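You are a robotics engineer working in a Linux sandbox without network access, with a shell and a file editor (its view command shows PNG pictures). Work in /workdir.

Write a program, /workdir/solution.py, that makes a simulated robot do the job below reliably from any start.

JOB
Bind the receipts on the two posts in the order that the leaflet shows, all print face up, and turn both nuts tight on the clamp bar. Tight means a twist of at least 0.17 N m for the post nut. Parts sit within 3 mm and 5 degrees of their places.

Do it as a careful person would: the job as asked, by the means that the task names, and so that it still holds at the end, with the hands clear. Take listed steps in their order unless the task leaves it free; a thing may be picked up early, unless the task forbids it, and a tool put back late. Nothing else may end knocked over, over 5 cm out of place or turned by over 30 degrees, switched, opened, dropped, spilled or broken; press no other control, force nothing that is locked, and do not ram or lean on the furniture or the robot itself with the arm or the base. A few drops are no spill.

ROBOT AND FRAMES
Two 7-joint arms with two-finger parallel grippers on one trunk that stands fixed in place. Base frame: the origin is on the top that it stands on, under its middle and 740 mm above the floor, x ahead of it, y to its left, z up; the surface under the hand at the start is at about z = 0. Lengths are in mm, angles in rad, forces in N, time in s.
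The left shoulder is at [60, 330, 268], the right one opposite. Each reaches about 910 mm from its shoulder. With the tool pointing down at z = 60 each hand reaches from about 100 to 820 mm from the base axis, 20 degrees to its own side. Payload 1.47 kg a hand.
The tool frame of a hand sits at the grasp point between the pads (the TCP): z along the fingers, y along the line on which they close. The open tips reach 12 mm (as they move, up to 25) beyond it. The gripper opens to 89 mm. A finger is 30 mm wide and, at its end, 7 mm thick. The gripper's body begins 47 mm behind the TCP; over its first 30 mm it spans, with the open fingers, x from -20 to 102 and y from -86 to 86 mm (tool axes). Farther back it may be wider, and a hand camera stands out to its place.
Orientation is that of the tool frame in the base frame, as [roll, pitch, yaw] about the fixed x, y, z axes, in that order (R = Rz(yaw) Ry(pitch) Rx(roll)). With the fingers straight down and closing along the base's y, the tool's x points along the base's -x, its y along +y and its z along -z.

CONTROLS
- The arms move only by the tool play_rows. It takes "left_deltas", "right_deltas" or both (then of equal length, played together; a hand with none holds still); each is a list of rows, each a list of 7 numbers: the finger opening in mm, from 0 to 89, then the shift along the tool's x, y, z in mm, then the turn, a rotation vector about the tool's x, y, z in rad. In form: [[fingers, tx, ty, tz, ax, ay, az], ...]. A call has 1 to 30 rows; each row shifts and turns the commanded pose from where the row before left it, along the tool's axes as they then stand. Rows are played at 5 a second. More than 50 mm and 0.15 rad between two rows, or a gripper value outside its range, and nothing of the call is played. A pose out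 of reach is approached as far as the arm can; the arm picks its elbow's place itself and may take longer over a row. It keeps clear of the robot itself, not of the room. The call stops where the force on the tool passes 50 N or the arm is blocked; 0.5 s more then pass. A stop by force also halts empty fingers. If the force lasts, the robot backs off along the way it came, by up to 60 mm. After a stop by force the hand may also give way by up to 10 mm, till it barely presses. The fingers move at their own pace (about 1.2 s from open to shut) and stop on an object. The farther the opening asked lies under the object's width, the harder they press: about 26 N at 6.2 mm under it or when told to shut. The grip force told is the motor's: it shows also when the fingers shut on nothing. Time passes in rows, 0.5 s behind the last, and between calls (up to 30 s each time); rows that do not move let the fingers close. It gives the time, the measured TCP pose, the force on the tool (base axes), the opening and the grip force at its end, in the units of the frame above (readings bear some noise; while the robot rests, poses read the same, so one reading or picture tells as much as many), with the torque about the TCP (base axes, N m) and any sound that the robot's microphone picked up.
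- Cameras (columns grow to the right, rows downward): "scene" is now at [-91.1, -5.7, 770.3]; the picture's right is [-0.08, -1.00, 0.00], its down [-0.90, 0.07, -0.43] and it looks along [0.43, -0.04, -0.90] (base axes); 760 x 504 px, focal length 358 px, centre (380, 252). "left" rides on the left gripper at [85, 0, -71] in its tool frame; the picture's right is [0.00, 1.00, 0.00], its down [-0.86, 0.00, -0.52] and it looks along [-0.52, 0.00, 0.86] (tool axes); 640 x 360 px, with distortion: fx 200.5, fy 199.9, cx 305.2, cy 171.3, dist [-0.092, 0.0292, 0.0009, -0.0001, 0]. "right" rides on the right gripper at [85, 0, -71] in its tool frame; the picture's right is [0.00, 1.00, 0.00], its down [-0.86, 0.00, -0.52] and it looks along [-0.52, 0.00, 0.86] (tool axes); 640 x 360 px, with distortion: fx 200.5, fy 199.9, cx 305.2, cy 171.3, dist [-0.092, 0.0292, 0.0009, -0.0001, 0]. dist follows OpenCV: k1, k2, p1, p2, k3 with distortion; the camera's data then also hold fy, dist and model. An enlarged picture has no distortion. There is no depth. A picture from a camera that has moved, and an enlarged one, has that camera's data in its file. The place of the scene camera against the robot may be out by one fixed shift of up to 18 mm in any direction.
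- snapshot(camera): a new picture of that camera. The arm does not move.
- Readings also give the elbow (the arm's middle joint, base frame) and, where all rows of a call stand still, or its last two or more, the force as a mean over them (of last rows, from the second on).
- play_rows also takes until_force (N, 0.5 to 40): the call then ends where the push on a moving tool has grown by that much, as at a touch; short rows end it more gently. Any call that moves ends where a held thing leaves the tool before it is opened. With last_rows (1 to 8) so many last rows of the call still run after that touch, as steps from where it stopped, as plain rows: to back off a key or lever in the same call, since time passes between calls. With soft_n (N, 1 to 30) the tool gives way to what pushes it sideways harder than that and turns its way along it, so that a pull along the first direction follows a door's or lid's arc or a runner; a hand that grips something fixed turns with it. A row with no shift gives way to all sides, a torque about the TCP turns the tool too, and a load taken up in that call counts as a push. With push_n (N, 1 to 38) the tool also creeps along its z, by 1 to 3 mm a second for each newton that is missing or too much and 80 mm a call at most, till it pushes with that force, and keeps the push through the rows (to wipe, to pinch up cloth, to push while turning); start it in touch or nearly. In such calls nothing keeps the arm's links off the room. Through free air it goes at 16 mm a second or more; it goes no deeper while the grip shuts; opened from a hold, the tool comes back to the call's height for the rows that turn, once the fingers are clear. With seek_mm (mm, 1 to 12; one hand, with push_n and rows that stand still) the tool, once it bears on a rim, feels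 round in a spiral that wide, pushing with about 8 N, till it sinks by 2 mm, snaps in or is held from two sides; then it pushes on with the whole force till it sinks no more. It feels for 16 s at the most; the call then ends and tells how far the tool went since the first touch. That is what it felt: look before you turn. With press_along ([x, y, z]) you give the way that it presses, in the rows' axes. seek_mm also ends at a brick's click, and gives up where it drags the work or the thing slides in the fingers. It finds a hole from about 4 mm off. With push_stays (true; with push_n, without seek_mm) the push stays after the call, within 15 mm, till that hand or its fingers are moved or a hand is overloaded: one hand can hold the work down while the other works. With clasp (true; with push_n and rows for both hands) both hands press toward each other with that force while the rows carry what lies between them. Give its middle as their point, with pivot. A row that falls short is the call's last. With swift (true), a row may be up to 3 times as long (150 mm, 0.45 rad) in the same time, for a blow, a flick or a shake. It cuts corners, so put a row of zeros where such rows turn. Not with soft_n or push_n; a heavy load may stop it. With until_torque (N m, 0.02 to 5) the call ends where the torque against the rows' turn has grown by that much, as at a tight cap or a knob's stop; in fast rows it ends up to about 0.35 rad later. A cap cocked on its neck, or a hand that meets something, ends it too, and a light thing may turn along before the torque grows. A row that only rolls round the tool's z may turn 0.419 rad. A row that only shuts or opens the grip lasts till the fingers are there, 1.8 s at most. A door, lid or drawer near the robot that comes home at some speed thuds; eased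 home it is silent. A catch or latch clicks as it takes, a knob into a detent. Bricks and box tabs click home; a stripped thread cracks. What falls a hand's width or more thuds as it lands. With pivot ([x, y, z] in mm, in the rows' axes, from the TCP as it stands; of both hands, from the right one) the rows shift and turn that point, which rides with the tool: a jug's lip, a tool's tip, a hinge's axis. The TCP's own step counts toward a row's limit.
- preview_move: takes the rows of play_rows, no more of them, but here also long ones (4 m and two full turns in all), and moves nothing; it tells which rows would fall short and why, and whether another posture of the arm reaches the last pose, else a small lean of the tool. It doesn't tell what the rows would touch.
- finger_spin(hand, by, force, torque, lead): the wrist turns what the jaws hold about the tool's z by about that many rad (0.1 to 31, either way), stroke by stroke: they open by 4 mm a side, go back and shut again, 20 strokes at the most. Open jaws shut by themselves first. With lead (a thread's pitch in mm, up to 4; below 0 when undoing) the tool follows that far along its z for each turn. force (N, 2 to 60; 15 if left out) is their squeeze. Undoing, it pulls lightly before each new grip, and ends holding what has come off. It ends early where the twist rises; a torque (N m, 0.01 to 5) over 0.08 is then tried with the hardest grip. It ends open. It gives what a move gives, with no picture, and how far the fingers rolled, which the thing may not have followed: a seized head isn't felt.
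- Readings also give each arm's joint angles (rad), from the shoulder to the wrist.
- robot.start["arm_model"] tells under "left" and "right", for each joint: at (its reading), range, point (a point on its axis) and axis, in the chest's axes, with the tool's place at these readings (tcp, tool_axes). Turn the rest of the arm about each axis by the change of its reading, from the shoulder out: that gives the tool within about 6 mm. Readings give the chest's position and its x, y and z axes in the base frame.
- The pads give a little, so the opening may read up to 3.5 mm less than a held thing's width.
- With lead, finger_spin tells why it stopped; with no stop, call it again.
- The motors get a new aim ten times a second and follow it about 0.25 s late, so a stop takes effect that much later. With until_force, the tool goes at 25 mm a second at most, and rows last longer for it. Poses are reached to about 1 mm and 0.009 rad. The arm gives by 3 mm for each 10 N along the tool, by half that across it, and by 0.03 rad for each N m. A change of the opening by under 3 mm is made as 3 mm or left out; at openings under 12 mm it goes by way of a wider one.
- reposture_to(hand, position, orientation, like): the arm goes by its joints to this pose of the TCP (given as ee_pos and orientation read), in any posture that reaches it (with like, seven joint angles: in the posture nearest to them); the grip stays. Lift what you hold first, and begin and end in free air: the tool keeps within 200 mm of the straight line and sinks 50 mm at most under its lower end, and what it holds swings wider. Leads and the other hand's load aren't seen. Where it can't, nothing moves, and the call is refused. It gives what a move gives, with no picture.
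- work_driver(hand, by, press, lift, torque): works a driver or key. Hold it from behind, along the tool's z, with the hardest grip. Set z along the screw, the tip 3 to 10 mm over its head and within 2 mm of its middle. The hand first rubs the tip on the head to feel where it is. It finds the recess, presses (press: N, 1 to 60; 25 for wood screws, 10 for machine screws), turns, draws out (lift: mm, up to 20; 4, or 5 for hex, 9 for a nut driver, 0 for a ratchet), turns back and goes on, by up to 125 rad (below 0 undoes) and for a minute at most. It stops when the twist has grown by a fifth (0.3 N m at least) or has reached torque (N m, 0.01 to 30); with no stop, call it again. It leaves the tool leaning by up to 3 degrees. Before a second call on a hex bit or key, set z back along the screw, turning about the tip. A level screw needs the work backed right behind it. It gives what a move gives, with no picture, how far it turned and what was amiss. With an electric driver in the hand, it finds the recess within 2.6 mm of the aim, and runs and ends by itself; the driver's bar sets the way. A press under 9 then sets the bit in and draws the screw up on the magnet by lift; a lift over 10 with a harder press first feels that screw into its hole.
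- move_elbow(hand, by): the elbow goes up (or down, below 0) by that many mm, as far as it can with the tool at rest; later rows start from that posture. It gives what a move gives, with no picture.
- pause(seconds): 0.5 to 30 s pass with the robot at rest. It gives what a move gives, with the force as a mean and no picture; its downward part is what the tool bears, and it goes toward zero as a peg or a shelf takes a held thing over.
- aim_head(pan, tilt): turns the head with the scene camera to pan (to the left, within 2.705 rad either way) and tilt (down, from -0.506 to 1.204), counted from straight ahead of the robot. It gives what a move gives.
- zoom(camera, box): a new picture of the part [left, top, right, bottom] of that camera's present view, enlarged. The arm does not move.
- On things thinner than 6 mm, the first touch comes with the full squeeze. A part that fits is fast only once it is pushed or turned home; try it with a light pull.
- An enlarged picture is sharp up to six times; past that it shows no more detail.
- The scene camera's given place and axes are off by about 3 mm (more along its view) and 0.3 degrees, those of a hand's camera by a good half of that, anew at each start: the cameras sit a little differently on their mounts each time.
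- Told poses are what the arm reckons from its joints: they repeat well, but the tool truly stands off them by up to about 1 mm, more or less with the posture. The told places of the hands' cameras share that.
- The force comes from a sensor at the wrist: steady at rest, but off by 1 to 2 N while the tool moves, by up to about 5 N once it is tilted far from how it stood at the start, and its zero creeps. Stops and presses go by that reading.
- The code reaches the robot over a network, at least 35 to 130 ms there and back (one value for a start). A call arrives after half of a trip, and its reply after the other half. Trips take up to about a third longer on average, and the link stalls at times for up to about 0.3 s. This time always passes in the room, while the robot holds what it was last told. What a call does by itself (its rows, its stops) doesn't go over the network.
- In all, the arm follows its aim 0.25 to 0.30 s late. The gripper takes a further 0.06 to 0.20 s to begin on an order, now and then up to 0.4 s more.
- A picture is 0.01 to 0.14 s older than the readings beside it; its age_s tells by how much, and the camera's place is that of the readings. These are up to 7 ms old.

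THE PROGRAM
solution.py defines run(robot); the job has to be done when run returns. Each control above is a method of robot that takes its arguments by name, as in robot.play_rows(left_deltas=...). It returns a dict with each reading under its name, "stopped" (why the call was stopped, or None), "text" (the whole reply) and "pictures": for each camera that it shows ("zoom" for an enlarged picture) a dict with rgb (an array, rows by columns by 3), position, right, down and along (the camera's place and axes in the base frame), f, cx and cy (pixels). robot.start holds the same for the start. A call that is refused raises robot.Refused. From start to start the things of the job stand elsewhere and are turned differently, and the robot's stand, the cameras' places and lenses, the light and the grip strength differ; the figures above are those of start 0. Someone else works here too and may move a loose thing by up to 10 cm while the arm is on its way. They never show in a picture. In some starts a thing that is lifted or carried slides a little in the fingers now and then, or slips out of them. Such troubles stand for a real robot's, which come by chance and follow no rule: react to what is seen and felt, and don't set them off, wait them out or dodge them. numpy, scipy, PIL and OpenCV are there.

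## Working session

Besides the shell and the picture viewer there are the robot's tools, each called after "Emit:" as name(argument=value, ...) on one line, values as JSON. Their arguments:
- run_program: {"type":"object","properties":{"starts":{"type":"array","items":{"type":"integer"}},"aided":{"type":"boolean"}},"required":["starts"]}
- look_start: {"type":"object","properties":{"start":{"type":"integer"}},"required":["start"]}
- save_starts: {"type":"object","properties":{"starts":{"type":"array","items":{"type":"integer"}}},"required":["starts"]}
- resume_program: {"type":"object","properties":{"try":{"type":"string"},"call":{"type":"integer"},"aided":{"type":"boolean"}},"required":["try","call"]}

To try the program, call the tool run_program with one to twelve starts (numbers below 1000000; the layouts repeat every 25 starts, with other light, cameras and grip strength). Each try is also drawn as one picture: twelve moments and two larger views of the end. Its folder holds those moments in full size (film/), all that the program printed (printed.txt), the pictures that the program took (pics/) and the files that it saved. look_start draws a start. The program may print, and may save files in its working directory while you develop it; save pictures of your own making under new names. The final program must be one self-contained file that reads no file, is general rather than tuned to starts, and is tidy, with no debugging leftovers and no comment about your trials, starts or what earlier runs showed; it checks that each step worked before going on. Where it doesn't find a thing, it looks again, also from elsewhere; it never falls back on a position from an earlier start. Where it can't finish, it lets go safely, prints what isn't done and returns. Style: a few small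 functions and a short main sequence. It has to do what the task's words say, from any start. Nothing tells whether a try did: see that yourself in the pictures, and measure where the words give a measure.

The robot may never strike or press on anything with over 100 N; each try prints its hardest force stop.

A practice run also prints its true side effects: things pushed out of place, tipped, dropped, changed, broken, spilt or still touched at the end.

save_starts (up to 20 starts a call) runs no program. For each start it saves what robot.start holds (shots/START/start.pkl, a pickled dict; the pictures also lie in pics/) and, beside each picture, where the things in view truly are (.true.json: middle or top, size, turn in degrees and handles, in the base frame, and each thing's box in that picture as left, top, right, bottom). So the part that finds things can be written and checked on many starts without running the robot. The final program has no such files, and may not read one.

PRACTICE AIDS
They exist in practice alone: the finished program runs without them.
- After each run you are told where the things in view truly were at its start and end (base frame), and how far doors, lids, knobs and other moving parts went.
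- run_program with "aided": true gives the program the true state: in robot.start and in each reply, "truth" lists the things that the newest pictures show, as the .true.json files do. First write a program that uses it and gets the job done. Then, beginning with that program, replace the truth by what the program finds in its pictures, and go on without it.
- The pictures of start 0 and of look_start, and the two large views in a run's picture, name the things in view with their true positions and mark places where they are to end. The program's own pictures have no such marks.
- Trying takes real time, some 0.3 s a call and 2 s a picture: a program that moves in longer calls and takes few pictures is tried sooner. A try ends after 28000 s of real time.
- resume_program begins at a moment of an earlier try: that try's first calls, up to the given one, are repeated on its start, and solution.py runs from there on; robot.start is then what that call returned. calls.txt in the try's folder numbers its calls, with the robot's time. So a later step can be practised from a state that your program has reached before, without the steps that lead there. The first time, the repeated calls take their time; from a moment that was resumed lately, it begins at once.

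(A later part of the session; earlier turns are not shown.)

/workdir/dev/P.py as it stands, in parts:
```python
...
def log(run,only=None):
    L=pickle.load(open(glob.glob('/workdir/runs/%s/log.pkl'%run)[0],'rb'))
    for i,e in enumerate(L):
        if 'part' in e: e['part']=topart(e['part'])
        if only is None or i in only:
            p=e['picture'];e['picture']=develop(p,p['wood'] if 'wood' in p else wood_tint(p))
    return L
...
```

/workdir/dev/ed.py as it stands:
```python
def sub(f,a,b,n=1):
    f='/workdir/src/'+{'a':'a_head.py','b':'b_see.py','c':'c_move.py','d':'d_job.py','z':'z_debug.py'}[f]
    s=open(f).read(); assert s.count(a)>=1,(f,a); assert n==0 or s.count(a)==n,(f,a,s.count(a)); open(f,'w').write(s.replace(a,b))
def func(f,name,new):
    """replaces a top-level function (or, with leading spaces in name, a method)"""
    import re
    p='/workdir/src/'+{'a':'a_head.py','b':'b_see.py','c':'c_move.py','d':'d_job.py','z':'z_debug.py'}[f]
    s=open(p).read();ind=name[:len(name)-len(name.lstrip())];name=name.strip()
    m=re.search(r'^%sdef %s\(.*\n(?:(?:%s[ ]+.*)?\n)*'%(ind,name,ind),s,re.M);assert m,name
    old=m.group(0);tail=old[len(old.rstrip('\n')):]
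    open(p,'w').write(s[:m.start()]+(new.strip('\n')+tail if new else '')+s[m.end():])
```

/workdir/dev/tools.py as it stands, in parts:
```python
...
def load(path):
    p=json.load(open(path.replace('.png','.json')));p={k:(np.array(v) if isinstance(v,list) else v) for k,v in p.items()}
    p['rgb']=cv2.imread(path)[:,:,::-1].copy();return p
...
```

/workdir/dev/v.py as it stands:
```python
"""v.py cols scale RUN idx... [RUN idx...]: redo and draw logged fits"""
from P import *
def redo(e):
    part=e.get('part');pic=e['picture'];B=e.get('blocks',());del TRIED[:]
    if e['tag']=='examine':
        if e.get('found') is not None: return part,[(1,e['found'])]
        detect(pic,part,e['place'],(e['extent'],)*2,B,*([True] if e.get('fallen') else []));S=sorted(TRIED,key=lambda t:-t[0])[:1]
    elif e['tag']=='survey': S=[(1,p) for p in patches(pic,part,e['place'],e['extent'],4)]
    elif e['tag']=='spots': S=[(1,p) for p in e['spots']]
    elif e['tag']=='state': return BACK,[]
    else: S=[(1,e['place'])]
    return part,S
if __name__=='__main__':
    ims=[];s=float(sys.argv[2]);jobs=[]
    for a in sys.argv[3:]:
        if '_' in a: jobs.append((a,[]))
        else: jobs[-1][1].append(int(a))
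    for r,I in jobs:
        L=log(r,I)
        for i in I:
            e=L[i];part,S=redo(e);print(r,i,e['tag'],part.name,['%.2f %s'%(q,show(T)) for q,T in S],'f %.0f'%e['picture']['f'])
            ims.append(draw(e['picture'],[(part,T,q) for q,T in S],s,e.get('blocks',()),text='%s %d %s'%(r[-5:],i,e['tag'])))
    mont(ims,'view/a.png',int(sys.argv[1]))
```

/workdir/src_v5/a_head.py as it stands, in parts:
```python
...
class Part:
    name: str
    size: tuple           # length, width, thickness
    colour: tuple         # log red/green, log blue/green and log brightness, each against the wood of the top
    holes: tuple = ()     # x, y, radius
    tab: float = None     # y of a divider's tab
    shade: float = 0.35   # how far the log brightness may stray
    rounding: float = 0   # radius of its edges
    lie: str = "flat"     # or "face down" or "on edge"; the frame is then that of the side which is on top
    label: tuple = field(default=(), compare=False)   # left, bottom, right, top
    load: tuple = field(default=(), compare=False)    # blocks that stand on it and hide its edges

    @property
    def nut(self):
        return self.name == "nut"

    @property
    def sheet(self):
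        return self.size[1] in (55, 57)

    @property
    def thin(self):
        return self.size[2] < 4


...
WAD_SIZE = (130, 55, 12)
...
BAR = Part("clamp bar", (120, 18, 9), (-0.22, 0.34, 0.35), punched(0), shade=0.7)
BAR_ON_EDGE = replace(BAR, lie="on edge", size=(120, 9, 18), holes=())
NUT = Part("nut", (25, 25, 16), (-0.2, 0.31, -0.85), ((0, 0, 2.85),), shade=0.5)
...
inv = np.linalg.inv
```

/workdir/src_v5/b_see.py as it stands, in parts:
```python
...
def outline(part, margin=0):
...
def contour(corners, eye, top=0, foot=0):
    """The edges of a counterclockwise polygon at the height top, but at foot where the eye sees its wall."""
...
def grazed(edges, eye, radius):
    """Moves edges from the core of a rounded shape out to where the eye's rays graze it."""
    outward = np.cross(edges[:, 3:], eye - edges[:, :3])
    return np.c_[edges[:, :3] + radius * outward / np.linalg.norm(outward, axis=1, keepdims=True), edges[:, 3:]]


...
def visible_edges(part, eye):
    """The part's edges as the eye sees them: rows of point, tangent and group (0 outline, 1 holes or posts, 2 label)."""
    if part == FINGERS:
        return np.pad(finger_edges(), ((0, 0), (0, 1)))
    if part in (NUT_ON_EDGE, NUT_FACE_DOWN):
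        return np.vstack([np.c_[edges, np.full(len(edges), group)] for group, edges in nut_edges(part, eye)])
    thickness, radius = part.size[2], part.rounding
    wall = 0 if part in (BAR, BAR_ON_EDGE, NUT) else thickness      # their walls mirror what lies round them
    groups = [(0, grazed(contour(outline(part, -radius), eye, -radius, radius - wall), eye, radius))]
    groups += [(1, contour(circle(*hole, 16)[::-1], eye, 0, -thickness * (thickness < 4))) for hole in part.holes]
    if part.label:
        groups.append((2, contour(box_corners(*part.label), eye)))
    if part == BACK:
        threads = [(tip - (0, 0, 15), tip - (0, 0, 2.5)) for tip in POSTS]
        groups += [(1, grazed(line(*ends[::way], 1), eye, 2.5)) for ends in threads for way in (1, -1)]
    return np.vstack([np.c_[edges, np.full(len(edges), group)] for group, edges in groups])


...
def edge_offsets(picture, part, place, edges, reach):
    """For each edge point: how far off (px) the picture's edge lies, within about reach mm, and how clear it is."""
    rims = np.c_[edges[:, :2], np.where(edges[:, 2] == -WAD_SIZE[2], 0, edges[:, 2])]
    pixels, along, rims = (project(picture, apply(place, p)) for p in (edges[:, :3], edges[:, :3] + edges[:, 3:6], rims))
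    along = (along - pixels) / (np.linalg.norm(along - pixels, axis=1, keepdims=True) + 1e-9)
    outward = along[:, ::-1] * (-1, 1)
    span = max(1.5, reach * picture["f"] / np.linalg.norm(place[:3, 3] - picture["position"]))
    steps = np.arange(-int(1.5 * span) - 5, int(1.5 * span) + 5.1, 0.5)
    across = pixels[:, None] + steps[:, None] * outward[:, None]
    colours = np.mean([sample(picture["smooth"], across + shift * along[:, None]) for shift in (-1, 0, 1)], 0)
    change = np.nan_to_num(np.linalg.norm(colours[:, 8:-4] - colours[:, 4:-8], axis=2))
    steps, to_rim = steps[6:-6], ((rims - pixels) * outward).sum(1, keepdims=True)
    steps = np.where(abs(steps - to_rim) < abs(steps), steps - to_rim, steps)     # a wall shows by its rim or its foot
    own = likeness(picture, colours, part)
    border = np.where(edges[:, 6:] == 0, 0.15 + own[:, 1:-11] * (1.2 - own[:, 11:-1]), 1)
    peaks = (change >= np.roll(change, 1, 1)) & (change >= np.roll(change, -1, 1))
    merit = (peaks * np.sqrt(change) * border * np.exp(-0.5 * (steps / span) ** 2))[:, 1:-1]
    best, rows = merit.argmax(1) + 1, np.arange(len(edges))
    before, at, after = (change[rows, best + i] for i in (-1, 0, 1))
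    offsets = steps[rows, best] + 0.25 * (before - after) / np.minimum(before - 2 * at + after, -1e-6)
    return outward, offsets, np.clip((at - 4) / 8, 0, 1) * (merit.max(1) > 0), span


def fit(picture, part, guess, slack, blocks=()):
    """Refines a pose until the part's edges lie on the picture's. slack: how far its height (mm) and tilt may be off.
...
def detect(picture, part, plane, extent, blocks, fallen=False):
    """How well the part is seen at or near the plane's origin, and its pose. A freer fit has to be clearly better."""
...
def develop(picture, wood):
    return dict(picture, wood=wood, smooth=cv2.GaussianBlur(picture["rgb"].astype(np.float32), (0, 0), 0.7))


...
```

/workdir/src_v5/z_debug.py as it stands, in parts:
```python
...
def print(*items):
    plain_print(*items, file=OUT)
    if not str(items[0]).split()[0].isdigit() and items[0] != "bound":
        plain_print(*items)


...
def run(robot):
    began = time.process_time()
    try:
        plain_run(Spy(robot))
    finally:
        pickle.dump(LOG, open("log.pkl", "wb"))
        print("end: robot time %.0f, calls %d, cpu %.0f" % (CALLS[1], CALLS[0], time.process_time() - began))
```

```bash
cd /workdir && sed -n '/ #545 /,$p' runs/048_start120/notes.txt | cut -c1-150 | head -40; echo; sed -n '/ #935 /,$p' runs/048_start137/notes.txt | cut -c1-150 | head -30;  echo; grep -h "  run \[" runs/048_start1{07,10,28,02}/notes.txt runs/037_start1{00,03,14}/notes.txt | cut -c1-90
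```

```text
 619 #545 examine nut flat 0.50 None ['0.25 [330.5 -480.8 40.9 y-82.6 t0.0]'] 128
 619 #546 examine nut flat 0.50 None ['0.35 [420.4 400.1 40.3 y-56.1 t0.0]'] 129
 619 #547 examine nut on edge 0.63 [12.3 -39.2 25.0 y90.4 t0.0] [] 130
 619 #548 examine nut flat 0.50 None ['0.31 [444.3 418.6 5.9 y-33.1 t0.0]'] 131
 663 #551 examine nut flat 0.50 None ['0.36 [18.4 -53.3 6.4 y102.4 t0.0]'] 132
 673 #554 examine nut flat 0.93 [237.4 7.5 16.0 y-0.1 t0.0] [] 133
 680 #558 choose left [5.24 0.   0.  ] 0.92
 684 #559 resync [-0.9 1.4 0.8 y-0.1 t0.2]
 684 #560 examine nut flat 0.75 [239.0 5.7 22.5 y0.2 t0.0] [] 134
 692 #564 take nut [239.0 5.7 36.7 y-59.8 t0.0] short -1.36 [ 1.06 -0.85  0.76] width 24.80
 697 #574 in hand [0.6  0.94] [-0.0 0.4 -2.2 y0.2 t0.7] 135
 697 #575 examine cover flat 0.98 [334.6 -78.3 65.9 y-103.1 t0.0] [] 136
 697 #576 posts [0.93 0.59] [333.4 -86.1 9.1 y-103.0 t0.0] 137
 700 #578 in hand [0.63 0.96] [-0.7 1.2 -1.4 y0.1 t0.3] 138
 705 #583 sink [0.82 0.66 0.49 0.76 1.13]
 705 #583 lower: left 0.38
 708 #584   run [361.2 -43.6 115.1 y147.6 t1.4] w 24.50 wrist 2.60
 721 #589   run [360.5 -54.3 103.8 y151.0 t0.9] w 23.90 wrist 2.51
 732 #594   ! left [355.7 -46.7 102.0 y-83.6 t0.2] w 23.20 F [-1.5, 1.5, 1.5] stopped in row 8 (left hand): the torque grew by the amount asked; the c
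 732 #594   run [355.7 -46.7 102.0 y-83.6 t0.2] w 23.20 wrist 0.44
 736 #599 examine cover flat 0.99 [332.6 -73.7 65.7 y-101.4 t0.0] [] 139
 736 #600 examine nut flat 0.79 [353.8 -37.4 95.3 y-101.5 t0.0] [] 140
 736 #601 posts [1.   0.72] [329.8 -79.2 9.0 y-101.6 t0.0] 141
 736 #601 on posts nut [0.2 -0.4 4.3 y0.1 t0.0]
Setback: the nut does not lie in its seat
 743 #605 survey cover 142
 743 #606 examine cover flat 0.99 [338.3 -77.9 55.6 y-101.3 t0.0] [] 143
 748 #608 resync [0.1 -3.3 0.4 y-0.3 t0.3]
 748 #609 examine cover flat 1.00 [332.9 -73.3 65.7 y-101.4 t0.0] [] 144
 748 #610 examine nut flat 0.83 [353.9 -36.5 96.0 y-101.4 t0.0] [] 145
 748 #611 posts [1.   0.61] [330.9 -78.5 8.8 y-101.5 t0.0] 146
 748 #611 on posts nut [0.3 -1.4 5.2 y0.1 t0.0]
end: robot time 748, calls 611, cpu 126


 679 #583   run [215.0 -70.1 109.0 y-105.9 t0.3] w 23.10 wrist 2.36
 691 #588   run [214.6 -70.8 105.4 y-97.7 t0.1] w 23.10 wrist 2.27
 703 #593   run [214.6 -71.4 104.8 y-96.4 t0.2] w 23.10 wrist 2.27
 716 #598   run [214.5 -72.1 105.1 y-95.8 t0.0] w 23.10 wrist 2.26
 728 #603   run [214.6 -71.3 105.1 y-95.7 t0.3] w 23.10 wrist 2.28
 741 #608   run [214.6 -71.6 104.7 y-95.7 t0.2] w 23.10 wrist 2.27
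 752 #613   run [215.2 -71.8 105.0 y-95.1 t0.1] w 23.10 wrist 2.27
 765 #618   run [215.0 -72.6 105.4 y-94.8 t0.3] w 23.10 wrist 2.27
 774 #623   run [214.3 -71.6 105.4 y134.6 t0.1] w 23.10 wrist -1.36
1146 #926   run [234.2 4.9 110.1 y150.4 t0.2] w 23.10 wrist 2.63
1158 #931   run [232.2 5.4 103.1 y152.3 t0.0] w 22.80 wrist 2.59
1171 #936   run [231.2 6.2 102.5 y152.5 t0.2] w 22.80 wrist 2.60
1183 #941   run [230.4 6.4 103.4 y152.3 t0.3] w 23.10 wrist 2.59
1195 #946   run [232.1 7.8 103.6 y153.0 t0.5] w 23.10 wrist 2.59
1207 #951   run [234.5 6.4 104.3 y152.4 t0.2] w 23.10 wrist 2.59
1219 #956   run [233.2 4.4 104.4 y152.7 t0.2] w 23.10 wrist 2.58
1233 #961   run [230.4 5.8 103.0 y152.8 t0.2] w 23.10 wrist 2.58
1243 #966   run [232.6 5.5 104.1 y0.1 t0.1] w 23.10 wrist -0.96
 895 #793   run [224.5 -95.8 109.0 y-114.0 t0.2] w 24.50 wrist 2.37
 908 #798   run [224.6 -96.5 103.5 y-102.3 t0.2] w 23.30 wrist 2.22
 921 #803   run [225.2 -93.4 104.9 y-99.8 t0.1] w 23.30 wrist 2.22
 934 #808   run [224.9 -93.8 104.6 y-98.9 t0.2] w 23.30 wrist 2.22
 948 #813   run [225.8 -94.6 104.2 y-98.3 t0.2] w 23.30 wrist 2.22
 960 #818   run [225.2 -96.2 104.2 y-97.3 t0.4] w 23.30 wrist 2.22
 973 #823   run [224.1 -96.8 103.9 y-97.5 t0.4] w 23.30 wrist 2.23
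 986 #828   run [224.2 -94.8 105.6 y-97.1 t0.2] w 23.30 wrist 2.22
 996 #833   run [223.8 -95.5 105.3 y91.0 t0.2] w 23.30 wrist -0.71
1064 #883   run [256.8 -21.0 108.4 y145.7 t0.4] w 23.30 wrist 2.69
1076 #888   run [257.3 -21.3 105.0 y145.7 t0.1] w 23.30 wrist 2.69
1089 #893   run [257.2 -21.3 103.9 y145.9 t0.2] w 23.30 wrist 2.69
1102 #898   run [256.3 -20.8 104.0 y145.7 t0.5] w 23.30 wrist 2.69
1114 #903   run [256.2 -20.6 103.3 y146.0 t0.0] w 23.30 wrist 2.69
1127 #908   run [255.3 -20.2 103.3 y145.1 t0.1] w 23.30 wrist 2.71
1139 #913   run [255.2 -20.2 104.2 y145.2 t0.1] w 23.30 wrist 2.70
1152 #918   run [255.2 -20.1 104.2 y146.1 t0.4] w 23.30 wrist 2.69
1163 #923   run [255.9 -20.2 104.1 y-21.7 t0.2] w 23.30 wrist -0.67
 867 #623   run [375.3 -97.0 109.6 y-120.0 t0.1] w 23.30 wrist 2.69
 880 #628   run [375.1 -98.0 104.4 y-119.8 t0.0] w 23.30 wrist 2.69
 892 #633   run [374.9 -97.9 105.6 y-119.7 t0.2] w 23.30 wrist 2.70
 905 #638   run [376.2 -97.4 104.5 y-119.2 t0.1] w 23.30 wrist 2.69
 918 #643   run [376.1 -97.5 106.5 y-118.8 t0.2] w 23.30 wrist 2.68
 931 #648   run [374.5 -97.7 103.6 y-119.0 t0.2] w 23.30 wrist 2.69
 943 #653   run [375.8 -97.3 106.3 y-118.7 t0.1] w 23.30 wrist 2.68
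 955 #658   run [375.3 -98.1 104.4 y-118.8 t0.4] w 23.30 wrist 2.69
 966 #663   run [376.9 -95.5 104.7 y62.6 t0.4] w 23.30 wrist -0.48
1153 #769   run [320.6 -155.7 109.5 y-128.8 t0.1] w 24.50 wrist 2.49
1164 #774   run [320.3 -156.2 106.9 y-119.8 t0.1] w 24.50 wrist 2.37
1176 #779   run [319.9 -156.5 105.3 y-118.8 t0.3] w 24.50 wrist 2.37
1187 #784   run [320.1 -156.4 105.6 y-118.9 t0.2] w 24.50 wrist 2.37
1200 #789   run [320.6 -155.5 105.5 y-119.5 t0.5] w 24.00 wrist 2.39
1212 #794   run [319.7 -155.9 105.7 y-118.6 t0.4] w 23.30 wrist 2.38
1226 #799   run [321.1 -153.8 105.9 y-117.7 t0.6] w 23.30 wrist 2.36
1238 #804   run [322.2 -154.2 105.7 y-117.8 t0.2] w 23.30 wrist 2.37
1250 #809   run [322.2 -156.4 105.8 y7.8 t0.5] w 23.30 wrist 0.35
 808 #597   run [317.9 -108.3 109.2 y-118.2 t0.5] w 24.80 wrist 2.60
 820 #602   run [317.4 -109.4 104.2 y-113.5 t0.3] w 24.80 wrist 2.51
 832 #607   run [317.0 -109.1 103.8 y-113.9 t0.3] w 24.80 wrist 2.52
 843 #612   run [317.3 -108.3 104.8 y-114.7 t0.0] w 24.80 wrist 2.52
 854 #617   run [317.4 -108.5 104.9 y-114.1 t0.4] w 24.80 wrist 2.50
 867 #622   run [317.6 -108.1 104.2 y-115.0 t0.3] w 24.80 wrist 2.53
 878 #627   run [317.5 -108.3 104.7 y-115.0 t0.2] w 24.80 wrist 2.52
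 890 #632   run [317.8 -107.1 106.8 y-114.1 t0.1] w 24.50 wrist 2.51
 900 #637   run [317.4 -108.6 105.0 y67.0 t0.0] w 24.50 wrist -0.52
 908 #778   run [290.8 -110.6 110.7 y134.8 t0.2] w 24.80 wrist 2.50
 920 #783   run [290.8 -110.7 103.9 y139.2 t0.1] w 24.80 wrist 2.43
 933 #788   run [291.5 -111.8 103.6 y139.7 t0.4] w 24.80 wrist 2.42
 944 #793   run [293.0 -111.4 103.2 y139.4 t0.2] w 24.50 wrist 2.43
 956 #798   run [293.5 -112.1 105.7 y139.4 t0.3] w 24.50 wrist 2.44
 969 #803   run [293.0 -112.6 106.4 y139.7 t0.1] w 23.90 wrist 2.43
 981 #808   run [290.5 -111.8 103.9 y139.4 t0.2] w 23.20 wrist 2.44
 992 #813   run [288.8 -110.0 103.7 y139.4 t0.3] w 23.20 wrist 2.43
1001 #818   run [294.5 -112.1 104.4 y-0.4 t0.5] w 23.20 wrist -1.18
1032 #843   run [291.2 -112.8 106.4 y28.1 t0.4] w 23.20 wrist 0.12
1073 #885   run [294.1 -34.2 109.6 y146.9 t0.4] w 24.80 wrist 2.68
1086 #890   run [292.9 -33.5 102.7 y146.3 t0.2] w 24.80 wrist 2.68
1097 #895   run [292.4 -33.4 103.8 y145.9 t0.1] w 24.50 wrist 2.68
1110 #900   run [294.6 -32.6 103.1 y146.7 t0.5] w 24.50 wrist 2.67
1122 #905   run [295.4 -33.4 104.6 y145.7 t0.4] w 23.20 wrist 2.68
1134 #910   run [294.6 -36.9 103.6 y145.6 t0.5] w 23.20 wrist 2.67
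1146 #915   run [288.3 -32.6 102.7 y146.0 t0.7] w 23.20 wrist 2.67
1159 #920   run [295.5 -30.2 103.3 y146.9 t0.1] w 23.20 wrist 2.67
1168 #925   run [292.1 -34.1 105.4 y24.1 t0.1] w 23.20 wrist -1.46
1199 #950   run [296.8 -31.4 105.1 y-29.8 t0.4] w 24.80 wrist 1.35
 586 #508   run [388.0 -77.7 109.2 y-117.4 t0.2] w 23.10 wrist 2.71
 598 #513   run [387.1 -79.3 104.2 y-117.3 t0.2] w 23.10 wrist 2.71
 610 #518   run [387.8 -78.6 104.7 y-116.9 t0.2] w 23.10 wrist 2.70
 622 #523   run [386.9 -78.3 104.2 y-117.1 t0.1] w 23.10 wrist 2.71
 634 #528   run [387.2 -77.2 104.6 y-117.5 t0.3] w 23.10 wrist 2.70
 648 #533   run [388.0 -76.4 105.1 y-116.8 t0.1] w 23.10 wrist 2.70
 660 #538   run [388.1 -78.0 105.0 y-116.7 t0.2] w 23.10 wrist 2.69
 671 #543   run [387.7 -79.8 104.1 y-117.9 t0.2] w 23.10 wrist 2.72
 681 #548   run [389.1 -75.0 104.8 y84.1 t0.7] w 23.10 wrist -0.82
 728 #607   run [334.5 -138.8 112.9 y-125.8 t0.9] w 23.10 wrist 2.53
 740 #612   run [336.3 -137.6 104.7 y-120.7 t0.1] w 23.10 wrist 2.48
 752 #617   run [335.5 -138.8 105.4 y-119.9 t0.0] w 23.10 wrist 2.48
 765 #622   run [334.6 -136.8 104.8 y-119.6 t0.1] w 23.10 wrist 2.48
 777 #627   run [339.1 -134.4 105.6 y-119.6 t0.2] w 23.10 wrist 2.49
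 790 #632   run [334.3 -139.6 104.4 y-119.3 t0.3] w 23.10 wrist 2.49
 802 #637   run [335.0 -138.2 104.7 y-119.4 t0.0] w 23.10 wrist 2.49
 814 #642   run [335.6 -136.5 104.5 y-119.1 t0.1] w 23.10 wrist 2.49
 824 #647   run [335.6 -136.8 105.3 y70.6 t0.1] w 23.10 wrist -0.67
 648 #495   run [312.7 136.9 113.8 y-84.7 t0.1] w 24.80 wrist 2.59
 659 #500   run [312.8 135.6 103.5 y-73.8 t0.1] w 24.80 wrist 2.40
 671 #505   run [312.8 135.8 103.6 y-73.4 t0.0] w 24.80 wrist 2.38
 682 #510   run [312.7 136.2 104.3 y-74.2 t0.1] w 24.80 wrist 2.39
 694 #515   run [312.8 135.9 103.7 y-74.9 t0.1] w 24.80 wrist 2.40
 705 #520   run [312.7 136.0 103.5 y-74.9 t0.3] w 24.80 wrist 2.40
 716 #525   run [312.6 135.9 104.0 y-75.2 t0.3] w 24.80 wrist 2.41
 729 #530   run [312.8 136.4 104.1 y-75.5 t0.2] w 24.80 wrist 2.40
 739 #535   run [312.8 136.9 105.7 y98.8 t0.3] w 24.80 wrist -0.48
 782 #575   run [392.3 133.8 110.2 y-90.5 t0.2] w 23.20 wrist 2.52
 794 #580   run [393.8 128.1 102.4 y-82.1 t0.5] w 22.70 wrist 2.36
 807 #585   run [387.8 133.5 102.4 y-81.3 t0.4] w 24.80 wrist 2.35
 820 #590   run [394.0 137.5 103.3 y-82.1 t0.5] w 24.80 wrist 2.35
 829 #595   run [391.6 132.0 101.6 y137.4 t0.0] w 24.30 wrist -1.21
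 861 #622   run [395.4 127.0 108.3 y175.2 t0.2] w 24.80 wrist 2.69
 872 #627   run [394.6 126.9 106.6 y175.2 t0.3] w 24.80 wrist 2.70
 884 #632   run [394.2 127.0 104.2 y175.0 t0.2] w 24.80 wrist 2.70
 897 #637   run [394.2 127.0 103.8 y174.9 t0.2] w 24.80 wrist 2.70
 907 #642   run [395.6 126.4 104.5 y-86.6 t0.0] w 24.80 wrist 0.98
```

```bash
cd /workdir && sed -n '/ #923 /,/ #1070 /p' runs/048_start110/notes.txt | cut -c1-170 | grep "examine nut\|stance\|take" | head -20; I=$(grep "examine nut" runs/048_start110/notes.txt | sed -n '/ #94[0-9] /,$p' | head -9 | awk '{print $NF}' | tr '\n' ' '); echo $I; sed -i 's/    p=BAR_ON_EDGE if d\[.size.\]==(120,9,18) else BY\[d\[.name.\]\]/    p=Part(**d)/; s/    return replace(p,load=d.get(.load.,()))/    return p/' dev/P.py; python dev/v.py 5 1.0 048_start110 $I
```

```text
1169 #929 examine nut flat 0.83 [255.4 -20.3 91.0 y66.0 t0.0] [] 174
1178 #937 stance left [318.8 -22.5 65.4 y-24.4 t40.1] [223.1 -93.2 104.7 y135.7 t0.0]
1193 #942 examine nut flat 0.50 None ['0.26 [247.2 -67.1 96.1 y65.6 t0.0]'] 178
1219 #958 stance left [314.8 -27.1 70.0 y-23.7 t22.9] [222.5 -93.2 105.3 y135.8 t0.0]
1234 #963 examine nut flat 0.50 None ['0.25 [219.5 -91.0 91.1 y66.3 t0.0]'] 183
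1260 #979 stance left [324.7 -26.6 65.8 y-52.2 t40.1] [222.8 -93.5 105.0 y135.7 t0.0]
1275 #984 examine nut flat 0.50 None ['0.25 [220.0 -91.1 90.8 y66.4 t0.0]'] 188
1300 #1000 stance left [321.5 -31.2 70.0 y-53.0 t22.9] [223.7 -92.9 105.3 y135.6 t0.0]
1315 #1005 examine nut flat 0.50 None ['0.34 [247.5 -68.1 94.6 y65.6 t0.0]'] 193
1341 #1021 stance left [320.7 -24.5 66.3 y154.6 t40.1] [223.8 -93.5 105.5 y135.5 t0.0]
1358 #1026 examine nut flat 0.50 None ['0.38 [247.2 -68.9 95.4 y64.6 t0.0]'] 198
1386 #1042 stance left [321.5 -36.0 69.9 y97.6 t22.9] [223.7 -93.1 105.3 y135.6 t0.0]
1401 #1047 examine nut flat 0.50 None ['0.38 [246.9 -68.7 95.1 y64.9 t0.0]'] 203
1428 #1063 stance right [320.1 -40.8 69.9 y66.8 t22.9] [226.5 -92.3 105.3 y-148.7 t0.0]
1442 #1068 examine nut flat 0.65 [226.0 -92.1 91.1 y62.5 t0.0] [] 208
1449 #1072 take nut [226.0 -92.1 105.3 y-148.7 t0.0] short -0.68 [-0.36  0.21 -0.62] width 24.70
1521 #1126 stance left [189.8 -83.1 66.1 y-113.9 t40.1] [262.5 -20.7 105.3 y-23.4 t0.0]
1536 #1131 examine nut flat 0.81 [263.1 -20.6 91.2 y61.5 t0.0] [] 211
1544 #1135 take nut [263.1 -20.6 105.3 y-23.4 t0.0] short -0.94 [-0.19  0.3  -0.36] width 23.30
1621 #1191 stance left [326.4 -30.3 65.5 y-31.2 t40.1] [222.9 -89.1 104.7 y136.1 t0.0]
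178 183 188 193 198 203 208 211 214
048_start110 178 examine nut ['0.26 [247.2 -67.1 96.1 y65.6 t0.0]'] f 647
048_start110 183 examine nut ['0.25 [219.5 -91.0 91.1 y66.3 t0.0]'] f 653
048_start110 188 examine nut ['0.25 [220.0 -91.1 90.8 y66.4 t0.0]'] f 647
048_start110 193 examine nut ['0.34 [247.5 -68.1 94.6 y65.6 t0.0]'] f 647
048_start110 198 examine nut ['0.38 [247.2 -68.9 95.4 y64.6 t0.0]'] f 647
048_start110 203 examine nut ['0.38 [246.9 -68.7 95.1 y64.9 t0.0]'] f 647
048_start110 208 examine nut ['1.00 [226.0 -92.1 91.1 y62.5 t0.0]'] f 635
048_start110 211 examine nut ['1.00 [263.1 -20.6 91.2 y61.5 t0.0]'] f 647
048_start110 214 examine nut ['0.24 [252.3 -66.7 93.6 y58.7 t0.0]'] f 641
```

View /workdir/view/a.png

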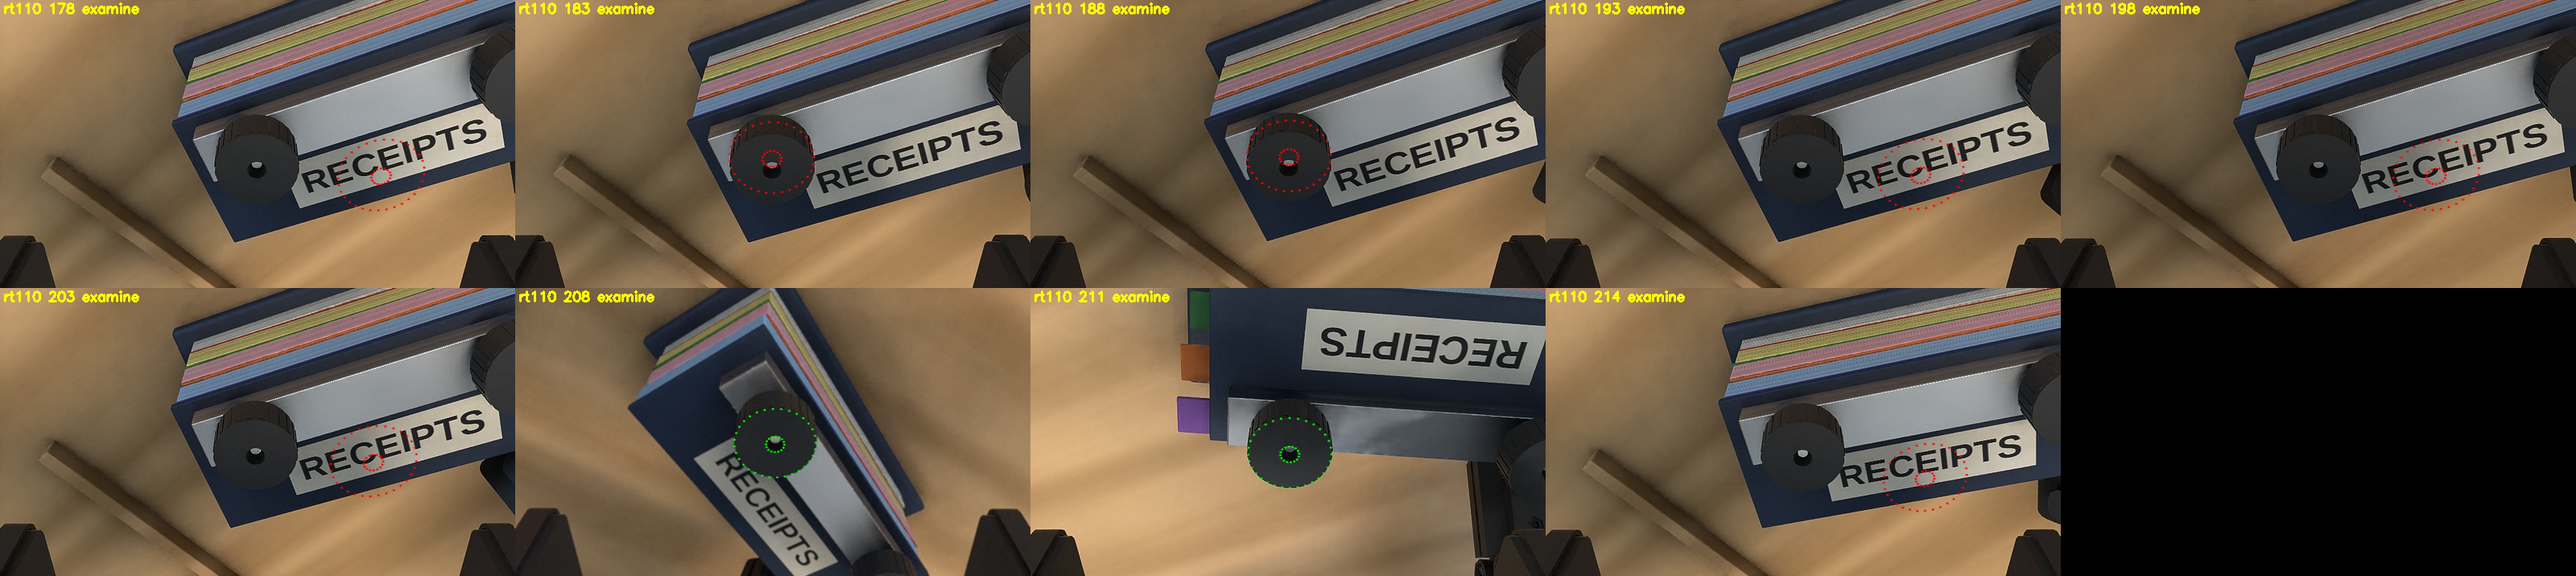

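```bash
cd /workdir && nproc && cat > dev/e.py <<'EOF'
from ed import *
sub('a','''    @property
    def thin(self):
        return self.size[2] < 4
''','''    @property
    def thin(self):
        return self.size[2] < 4

    @property
    def wall(self):
        """How much of its side shows. That of the bar mirrors what lies round it."""
        return {"clamp bar": 0, "nut": 11}.get(self.name, self.size[2])
''')
sub('b','''    wall = 0 if part in (BAR, BAR_ON_EDGE, NUT) else thickness      # their walls mirror what lies round them
    groups = [(0, grazed(contour(outline(part, -radius), eye, -radius, radius - wall), eye, radius))]
''','''    groups = [(0, grazed(contour(outline(part, -radius), eye, -radius, radius - part.wall), eye, radius))]
''')
sub('b','''np.where(edges[:, 2] == -WAD_SIZE[2], 0, edges[:, 2])]''','''np.where((edges[:, 2] == -part.wall) & (part.wall > 10), 0, edges[:, 2])]''')
EOF
(cd dev && python e.py) && cat > dev/t_nut.py <<'EOF'
from P import *
from multiprocessing import Pool
import P
def work(run):
    L=pickle.load(open(run+'/log.pkl','rb'));out=[]
    for i,e in enumerate(L):
        d=e.get('part')
        if not isinstance(d,dict) or d['name']!='nut' or d.get('lie','flat')!='flat' or e['tag'] not in('examine','held') or e['picture']['position'][2]>600: continue
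        pic=develop(e['picture'],e['picture']['wood']);res=[]
        for wall in (0,11):
            P.Part.wall=property(lambda s,w=wall:{"clamp bar":0,"nut":w}.get(s.name,s.size[2]))
            if e['tag']=='held':
                T,sh=fit(pic,NUT,e['guess'],(3,.03),e['blocks']);res.append('%.2f %s'%(min(sh),np.round((inv(e['guess'])@T)[:3,3],1)))
            else:
                q,T=detect(pic,NUT,e['place'],(35,35),e['blocks']);res.append('%.2f %s'%(q,'None' if T is None else np.round(T[:3,3],1)))
        out.append('%s %3d %-7s %-32s | %s'%(run[-12:],i,e['tag'],*res))
    return out
if __name__=='__main__':
    for o in Pool(4).map(work,sorted(glob.glob('/workdir/runs/048_*')+glob.glob('/workdir/runs/037_*')+glob.glob('/workdir/runs/047_*'))):
        for l in o: print(l)
EOF
cd dev && time python t_nut.py > /tmp/nut.txt; grep -c . /tmp/nut.txt; grep examine /tmp/nut.txt | awk -F'|' '{a+=($1~/None/);b+=($2~/None/)} END{print a,b,NR}'; grep examine /tmp/nut.txt | grep -v "None.*None" | awk 'NR%2==0' | head -60; grep held /tmp/nut.txt | head -24
```

```text
2
364
111 109 289
037_start100 148 examine 0.94 [  39.9 -223.    19.4]      | 1.00 [  39.9 -223.    19.4]
037_start100 163 examine 0.68 [ 290.5 -111.5   91. ]      | 0.67 [ 288.5 -108.8   94.2]
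037_start100 167 examine 0.61 [ 289.8 -114.2   91. ]      | 0.62 [ 287.7 -111.5   94.3]
037_start100 183 examine 0.81 [297.2 -30.7  91.1]         | 0.83 [296.  -30.1  92.8]
037_start100 187 examine 0.81 [296.8 -31.3  91. ]         | 0.80 [295.5 -30.9  92.8]
037_start100 194 examine 0.76 [294.2 -29.9  91.4]         | 0.81 [294.2 -29.8  91.5]
037_start103 125 examine 0.86 [261.7 -45.2  16. ]         | 0.97 [261.7 -45.2  16. ]
037_start103 149 examine 0.63 [403.5 -31.4  16. ]         | 0.65 [403.5 -31.4  16. ]
037_start103 159 examine 0.94 [ 334.9 -135.1   91.1]      | 0.80 [ 337.3 -135.    93.4]
037_start103 166 examine 0.82 [ 332.2 -134.4   91. ]      | 1.00 [ 332.1 -134.4   91.1]
037_start112 165 examine 0.89 [ 225.1 -308.2   16.1]      | 0.91 [ 226.1 -309.3   19.7]
037_start112 184 examine 0.94 [ 153.  -328.4   16. ]      | 0.50 None
037_start112 204 examine 0.97 [ 154.6 -330.    16. ]      | 0.85 [ 157.2 -330.7   20.4]
037_start112 215 examine 0.79 [300.8  36.2  90.5]         | 0.79 [302.1  34.4  93.7]
037_start112 223 examine 0.94 [ 152.9 -328.4   16. ]      | 0.70 [ 156.2 -330.    19.6]
037_start112 239 examine 0.79 [300.8  35.8  90.8]         | 0.81 [301.9  34.5  93.4]
037_start112 245 examine 0.97 [ 154.8 -329.8   16. ]      | 0.90 [ 157.1 -330.4   20. ]
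037_start112 256 examine 0.78 [300.8  35.8  90.7]         | 0.82 [301.9  34.3  93.4]
037_start112 264 examine 0.92 [ 152.4 -328.2   16. ]      | 0.82 [ 157.4 -330.5   21.5]
037_start112 280 examine 0.74 [300.6  35.9  90.5]         | 0.81 [301.8  34.2  93.6]
037_start112 286 examine 0.94 [ 154.9 -329.7   16. ]      | 0.87 [ 157.3 -330.4   20.2]
037_start112 297 examine 0.82 [300.6  35.7  90.7]         | 0.82 [301.8  34.2  93.6]
037_start112 305 examine 0.93 [ 152.9 -328.3   16. ]      | 0.87 [ 157.2 -330.2   21. ]
037_start112 321 examine 0.83 [300.6  35.8  90.9]         | 0.83 [301.7  34.4  93.5]
037_start112 327 examine 0.85 [ 154.9 -329.4   16. ]      | 0.92 [ 157.2 -328.8   19.9]
037_start112 338 examine 0.87 [300.6  35.6  90.8]         | 0.84 [301.7  34.2  93.4]
037_start112 346 examine 0.94 [ 152.9 -328.4   16. ]      | 0.50 None
037_start112 362 examine 0.77 [300.5  36.3  90.6]         | 0.76 [301.8  34.7  93.5]
037_start112 368 examine 0.92 [ 154.5 -329.9   16. ]      | 0.88 [ 157.  -330.6   20.3]
037_start112 379 examine 0.77 [300.7  35.8  91. ]         | 0.77 [301.8  34.4  93.6]
037_start112 387 examine 0.94 [ 152.2 -328.8   16. ]      | 0.91 [ 158.8 -330.5   22.9]
037_start112 403 examine 0.68 [301.6  34.4  92.8]         | 0.78 [301.9  34.   93.4]
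037_start112 409 examine 0.87 [ 154.6 -329.8   16. ]      | 0.87 [ 156.8 -330.4   19.9]
037_start114 129 examine 0.76 [ 354.1 -314.9   19.7]      | 0.92 [ 354.3 -314.9   20.1]
037_start114 142 examine 0.84 [ 262.8 -203.4   16.1]      | 0.91 [ 264.1 -202.5   20. ]
037_start114 153 examine 0.72 [395.2 127.6  94.1]         | 0.69 [395.6 128.4  95.2]
037_start114 157 examine 0.77 [395.  127.7  91. ]         | 0.66 [395.  127.7  91.1]
037_start114 164 examine 0.74 [396.6 123.9  93.9]         | 0.69 [397.3 123.6  95. ]
037_start118 158 examine 0.74 [ 485.7 -136.    16. ]      | 0.93 [ 485.7 -136.    16. ]
037_start118 182 examine 0.71 [195.9  50.5  18.6]         | 0.93 [195.5  51.6  16. ]
037_start118 240 examine 0.78 [191.4  51.2  16. ]         | 0.94 [191.4  51.2  16. ]
s/047_start0   4 examine 0.91 [307.9 113.2  16.1]         | 0.92 [308.9 115.3  19.8]
s/047_start0  10 examine 0.86 [295.5  84.2  16.1]         | 0.92 [296.5  86.4  19.8]
s/047_start0  13 examine 0.97 [295.7  85.8  16.1]         | 0.92 [295.7  87.8  20. ]
s/047_start0  18 examine 0.84 [301.9 100.3  16.1]         | 0.92 [302.8 102.5  19.8]
s/047_start0  30 examine 0.85 [324.3 116.   17.7]         | 0.91 [324.8 117.2  19.6]
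s/047_start0  33 examine 0.93 [322.8 115.7  17.9]         | 0.98 [322.8 115.7  17.9]
s/047_start0  44 examine 0.88 [305.9 143.8  16.1]         | 0.92 [306.8 145.8  19.6]
s/047_start0  50 examine 0.85 [305.1 100.7  16.1]         | 0.92 [306.1 102.9  19.8]
s/047_start0  53 examine 0.93 [305.  101.1  16.1]         | 0.92 [303.  101.1  20.2]
048_start102 144 examine 0.86 [ 214.  -110.1   16. ]      | 0.97 [ 214.  -110.1   16. ]
048_start102 161 examine 0.75 [172.5  20.8  16. ]         | 0.90 [172.7  19.6  18.7]
048_start102 191 examine 0.77 [ 317.4 -109.6   88.9]      | 0.65 [ 318.9 -106.6   92.4]
048_start102 224 examine 0.68 [ 317.3 -109.7   88.9]      | 0.65 [ 319.  -106.5   92.7]
048_start102 256 examine 0.69 [ 318.3 -108.    90.7]      | 0.65 [ 319.2 -106.3   92.6]
048_start102 289 examine 0.69 [ 317.4 -109.5   89.1]      | 0.68 [ 318.9 -106.5   92.6]
048_start102 323 examine 0.66 [ 317.6 -109.7   88.9]      | 0.68 [ 319.1 -106.7   92.4]
048_start107 138 examine 0.81 [ 418.7 -148.5   16. ]      | 0.97 [ 418.7 -148.4   16. ]
048_start107 154 examine 0.86 [-21.  -98.   17.6]         | 0.92 [-20.2 -96.8  19.6]
048_start107 170 examine 0.82 [214.6 -72.1  91.7]         | 0.90 [213.9 -73.4  93.3]
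037_start100 155 held    0.71 [-0.5  0.  -0.5]            | 0.86 [ 0.2 -1.1  0.7]
037_start100 158 held    0.66 [-0.2 -0.  -0.1]            | 0.91 [ 0.4 -1.   1. ]
037_start100 175 held    0.77 [ 0.3 -1.1  0.4]            | 1.00 [ 1.1 -1.8  1.3]
037_start100 178 held    0.72 [-0.   0.   0.1]            | 0.97 [ 0.8 -0.8  1.2]
037_start103 126 held    0.82 [-0.7  0.6  0.8]            | 0.87 [0.1 1.9 2.3]
037_start103 129 held    0.83 [ 0.1 -0.1  0. ]            | 0.87 [1.1 1.5 1.8]
037_start103 154 held    0.61 [-1.   0.5 -1.5]            | 0.88 [-0.2  1.3 -0.3]
037_start103 157 held    0.66 [-0.1 -0.5 -0.3]            | 0.96 [0.9 0.5 1. ]
037_start112 166 held    0.90 [-0.1 -0.2  0.9]            | 0.94 [ 0.8 -1.1  2.1]
037_start112 169 held    0.73 [-0.2  0.1 -0.2]            | 0.82 [ 1.1 -1.1  1.4]
037_start114 130 held    0.76 [ 1.2 -0.2 -1.7]            | 0.94 [ 2.2 -0.1 -0.7]
037_start114 133 held    0.85 [-0.5 -0.  -0.5]            | 0.93 [ 0.9 -0.   0.8]
037_start114 143 held    0.77 [1.1 0.5 1.2]               | 1.00 [2.3 1.2 2.4]
037_start114 146 held    0.84 [0.1 0.1 0.2]               | 0.95 [1.3 0.8 1.4]
037_start118 159 held    0.74 [-0.   0.2  0.6]            | 0.89 [-1.3 -0.5  1.9]
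037_start118 162 held    0.73 [-0.1 -0.   0.1]            | 0.94 [-1.2 -0.7  1.3]
037_start118 173 held    0.09 [4.4 6.6 0.2]               | 0.02 [ 3.2  4.3 -0.5]
037_start118 183 held    0.70 [-1.  -0.5 -0.8]            | 0.96 [-0.3 -1.6  0.4]
037_start118 186 held    0.75 [-0.2  0.2  0.1]            | 0.75 [ 0.5 -0.9  1.2]
037_start118 187 held    0.78 [-1.3 -0.   0.2]            | 0.96 [-0.5 -1.4  1.6]
037_start118 190 held    0.79 [ 0.2 -0.1  0. ]            | 0.73 [ 0.5 -0.6  0.5]
037_start118 191 held    0.77 [-1.3  0.2  0.4]            | 0.94 [-0.5 -1.3  1.9]
037_start118 194 held    0.69 [ 0.1 -0.1  0. ]            | 0.62 [ 0.3 -0.3  0.3]
037_start118 195 held    0.72 [-1.4  0.2  1.2]            | 0.85 [-0.6 -1.1  2.6]
real	0m49.983s
user	1m21.838s
sys	0m4.383s
```

```bash
cd /workdir && cat > dev/t_nut.py <<'EOF'
from P import *
from multiprocessing import Pool
import P
plain_outline=P.outline
def work(run):
    L=pickle.load(open(run+'/log.pkl','rb'));out=[]
    for i,e in enumerate(L):
        d=e.get('part')
        if not isinstance(d,dict) or d['name']!='nut' or d.get('lie','flat')!='flat' or e['tag'] not in('examine','held') or e['picture']['position'][2]>600: continue
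        if '037_start112' in run and i>215: continue
        pic=develop(e['picture'],e['picture']['wood']);res=[]
        for wall,r in ((0,0),(11,.2),(11,.3),(12,.25)):
            P.Part.wall=property(lambda s,w=wall:{"clamp bar":0,"nut":w}.get(s.name,s.size[2]))
            P.outline=lambda part,margin=0,r=r:plain_outline(part,margin+r)
            if e['tag']=='held':
                T,sh=fit(pic,NUT,e['guess'],(3,.03),e['blocks']);res.append((min(sh),*(inv(e['guess'])@T)[:3,3]))
            else:
                q,T=detect(pic,NUT,e['place'],(35,35),e['blocks'])
                if T is not None:
                    F,sh=fit(pic,NUT,T,(10,.003),e['blocks'])
                res.append((np.nan,)*4 if T is None else (q,T[2,3],F[2,3],min(sh)))
        out.append((run[-12:],i,e['tag'],np.array(res)))
    return out
if __name__=='__main__':
    R=sum(Pool(2).map(work,sorted(glob.glob('/workdir/runs/048_*')+glob.glob('/workdir/runs/037_*')+glob.glob('/workdir/runs/047_*'))),[])
    E=np.array([r[3] for r in R if r[2]=='examine']);H=np.array([r[3] for r in R if r[2]=='held']);N=[r[:2] for r in R if r[2]=='examine']
    print('found',(~np.isnan(E[:,:,0])).sum(0),'q',np.nanmean(E[:,:,0],0))
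    for lo,hi,z in((10,26,16),(86,93.5,91)):
        m=(E[:,0,1]>lo)&(E[:,0,1]<hi)
        print(z,m.sum(),'chosen',np.nanmean(E[m,:,1]-z,0),np.nanstd(E[m,:,1],0),'free',np.nanmean(E[m,:,2]-z,0),np.nanstd(E[m,:,2],0))
    m=H[:,0,0]>.5;print('held q',H[m,:,0].mean(0),'z',H[m,:,3].mean(0),H[m,:,3].std(0))
    for n,e in zip(N,E):
        if len(set(np.isnan(e[:,0])))>1: print(n,e[:,0],e[:,1])
EOF
cd dev && time python t_nut.py
```

```text
found [139 145 145 147] q [0.81 0.86 0.87 0.88]
16 69 chosen [0.65 0.18 0.15 0.13] [1.25 0.69 0.7  0.7 ] free [ 1.86  0.43 -1.04 -2.15] [1.25 0.73 0.75 0.82]
91 59 chosen [-0.06  0.23 -0.25 -0.55] [0.98 0.61 0.75 0.98] free [ 0.82  0.47 -0.4  -1.62] [0.73 0.79 0.83 0.64]
held q [0.76 0.89 0.89 0.91] z [ 0.49  0.79  0.36 -0.9 ] [1.03 1.2  1.19 1.26]
('037_start112', 184) [0.94  nan  nan 0.95] [16.03   nan   nan 15.97]
('048_start107', 201) [0.91  nan  nan  nan] [16.08   nan   nan   nan]
('048_start110', 178) [ nan 0.72 0.72 0.75] [  nan 90.52 90.47 90.45]
('048_start110', 183) [ nan 0.72 0.75 0.75] [  nan 91.16 91.11 91.09]
('048_start110', 188) [ nan 0.67 0.73 0.73] [  nan 90.85 90.8  90.78]
('048_start110', 193) [ nan 0.66 0.73 0.72] [  nan 91.15 91.11 91.09]
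('048_start110', 198) [ nan 0.7  0.7  0.73] [  nan 91.34 91.3  91.27]
('048_start110', 203) [ nan 0.74 0.77 0.77] [  nan 91.09 91.04 91.02]
('048_start110', 214) [ nan 0.71 0.77 0.77] [  nan 90.53 90.49 90.47]
('048_start110', 219) [ nan 0.78 0.74 0.77] [  nan 91.01 90.99 90.96]
('048_start110', 224) [ nan 0.78 0.75 0.75] [  nan 91.24 91.22 91.19]
('048_start110', 229) [ nan 0.79 0.75 0.75] [  nan 91.22 91.19 91.17]
('048_start117', 198) [0.53  nan  nan  nan] [91.94   nan   nan   nan]
('048_start137', 185) [0.64  nan  nan 0.73] [91.5    nan   nan 89.26]
real	1m24.799s
user	2m14.830s
sys	0m3.046s
```

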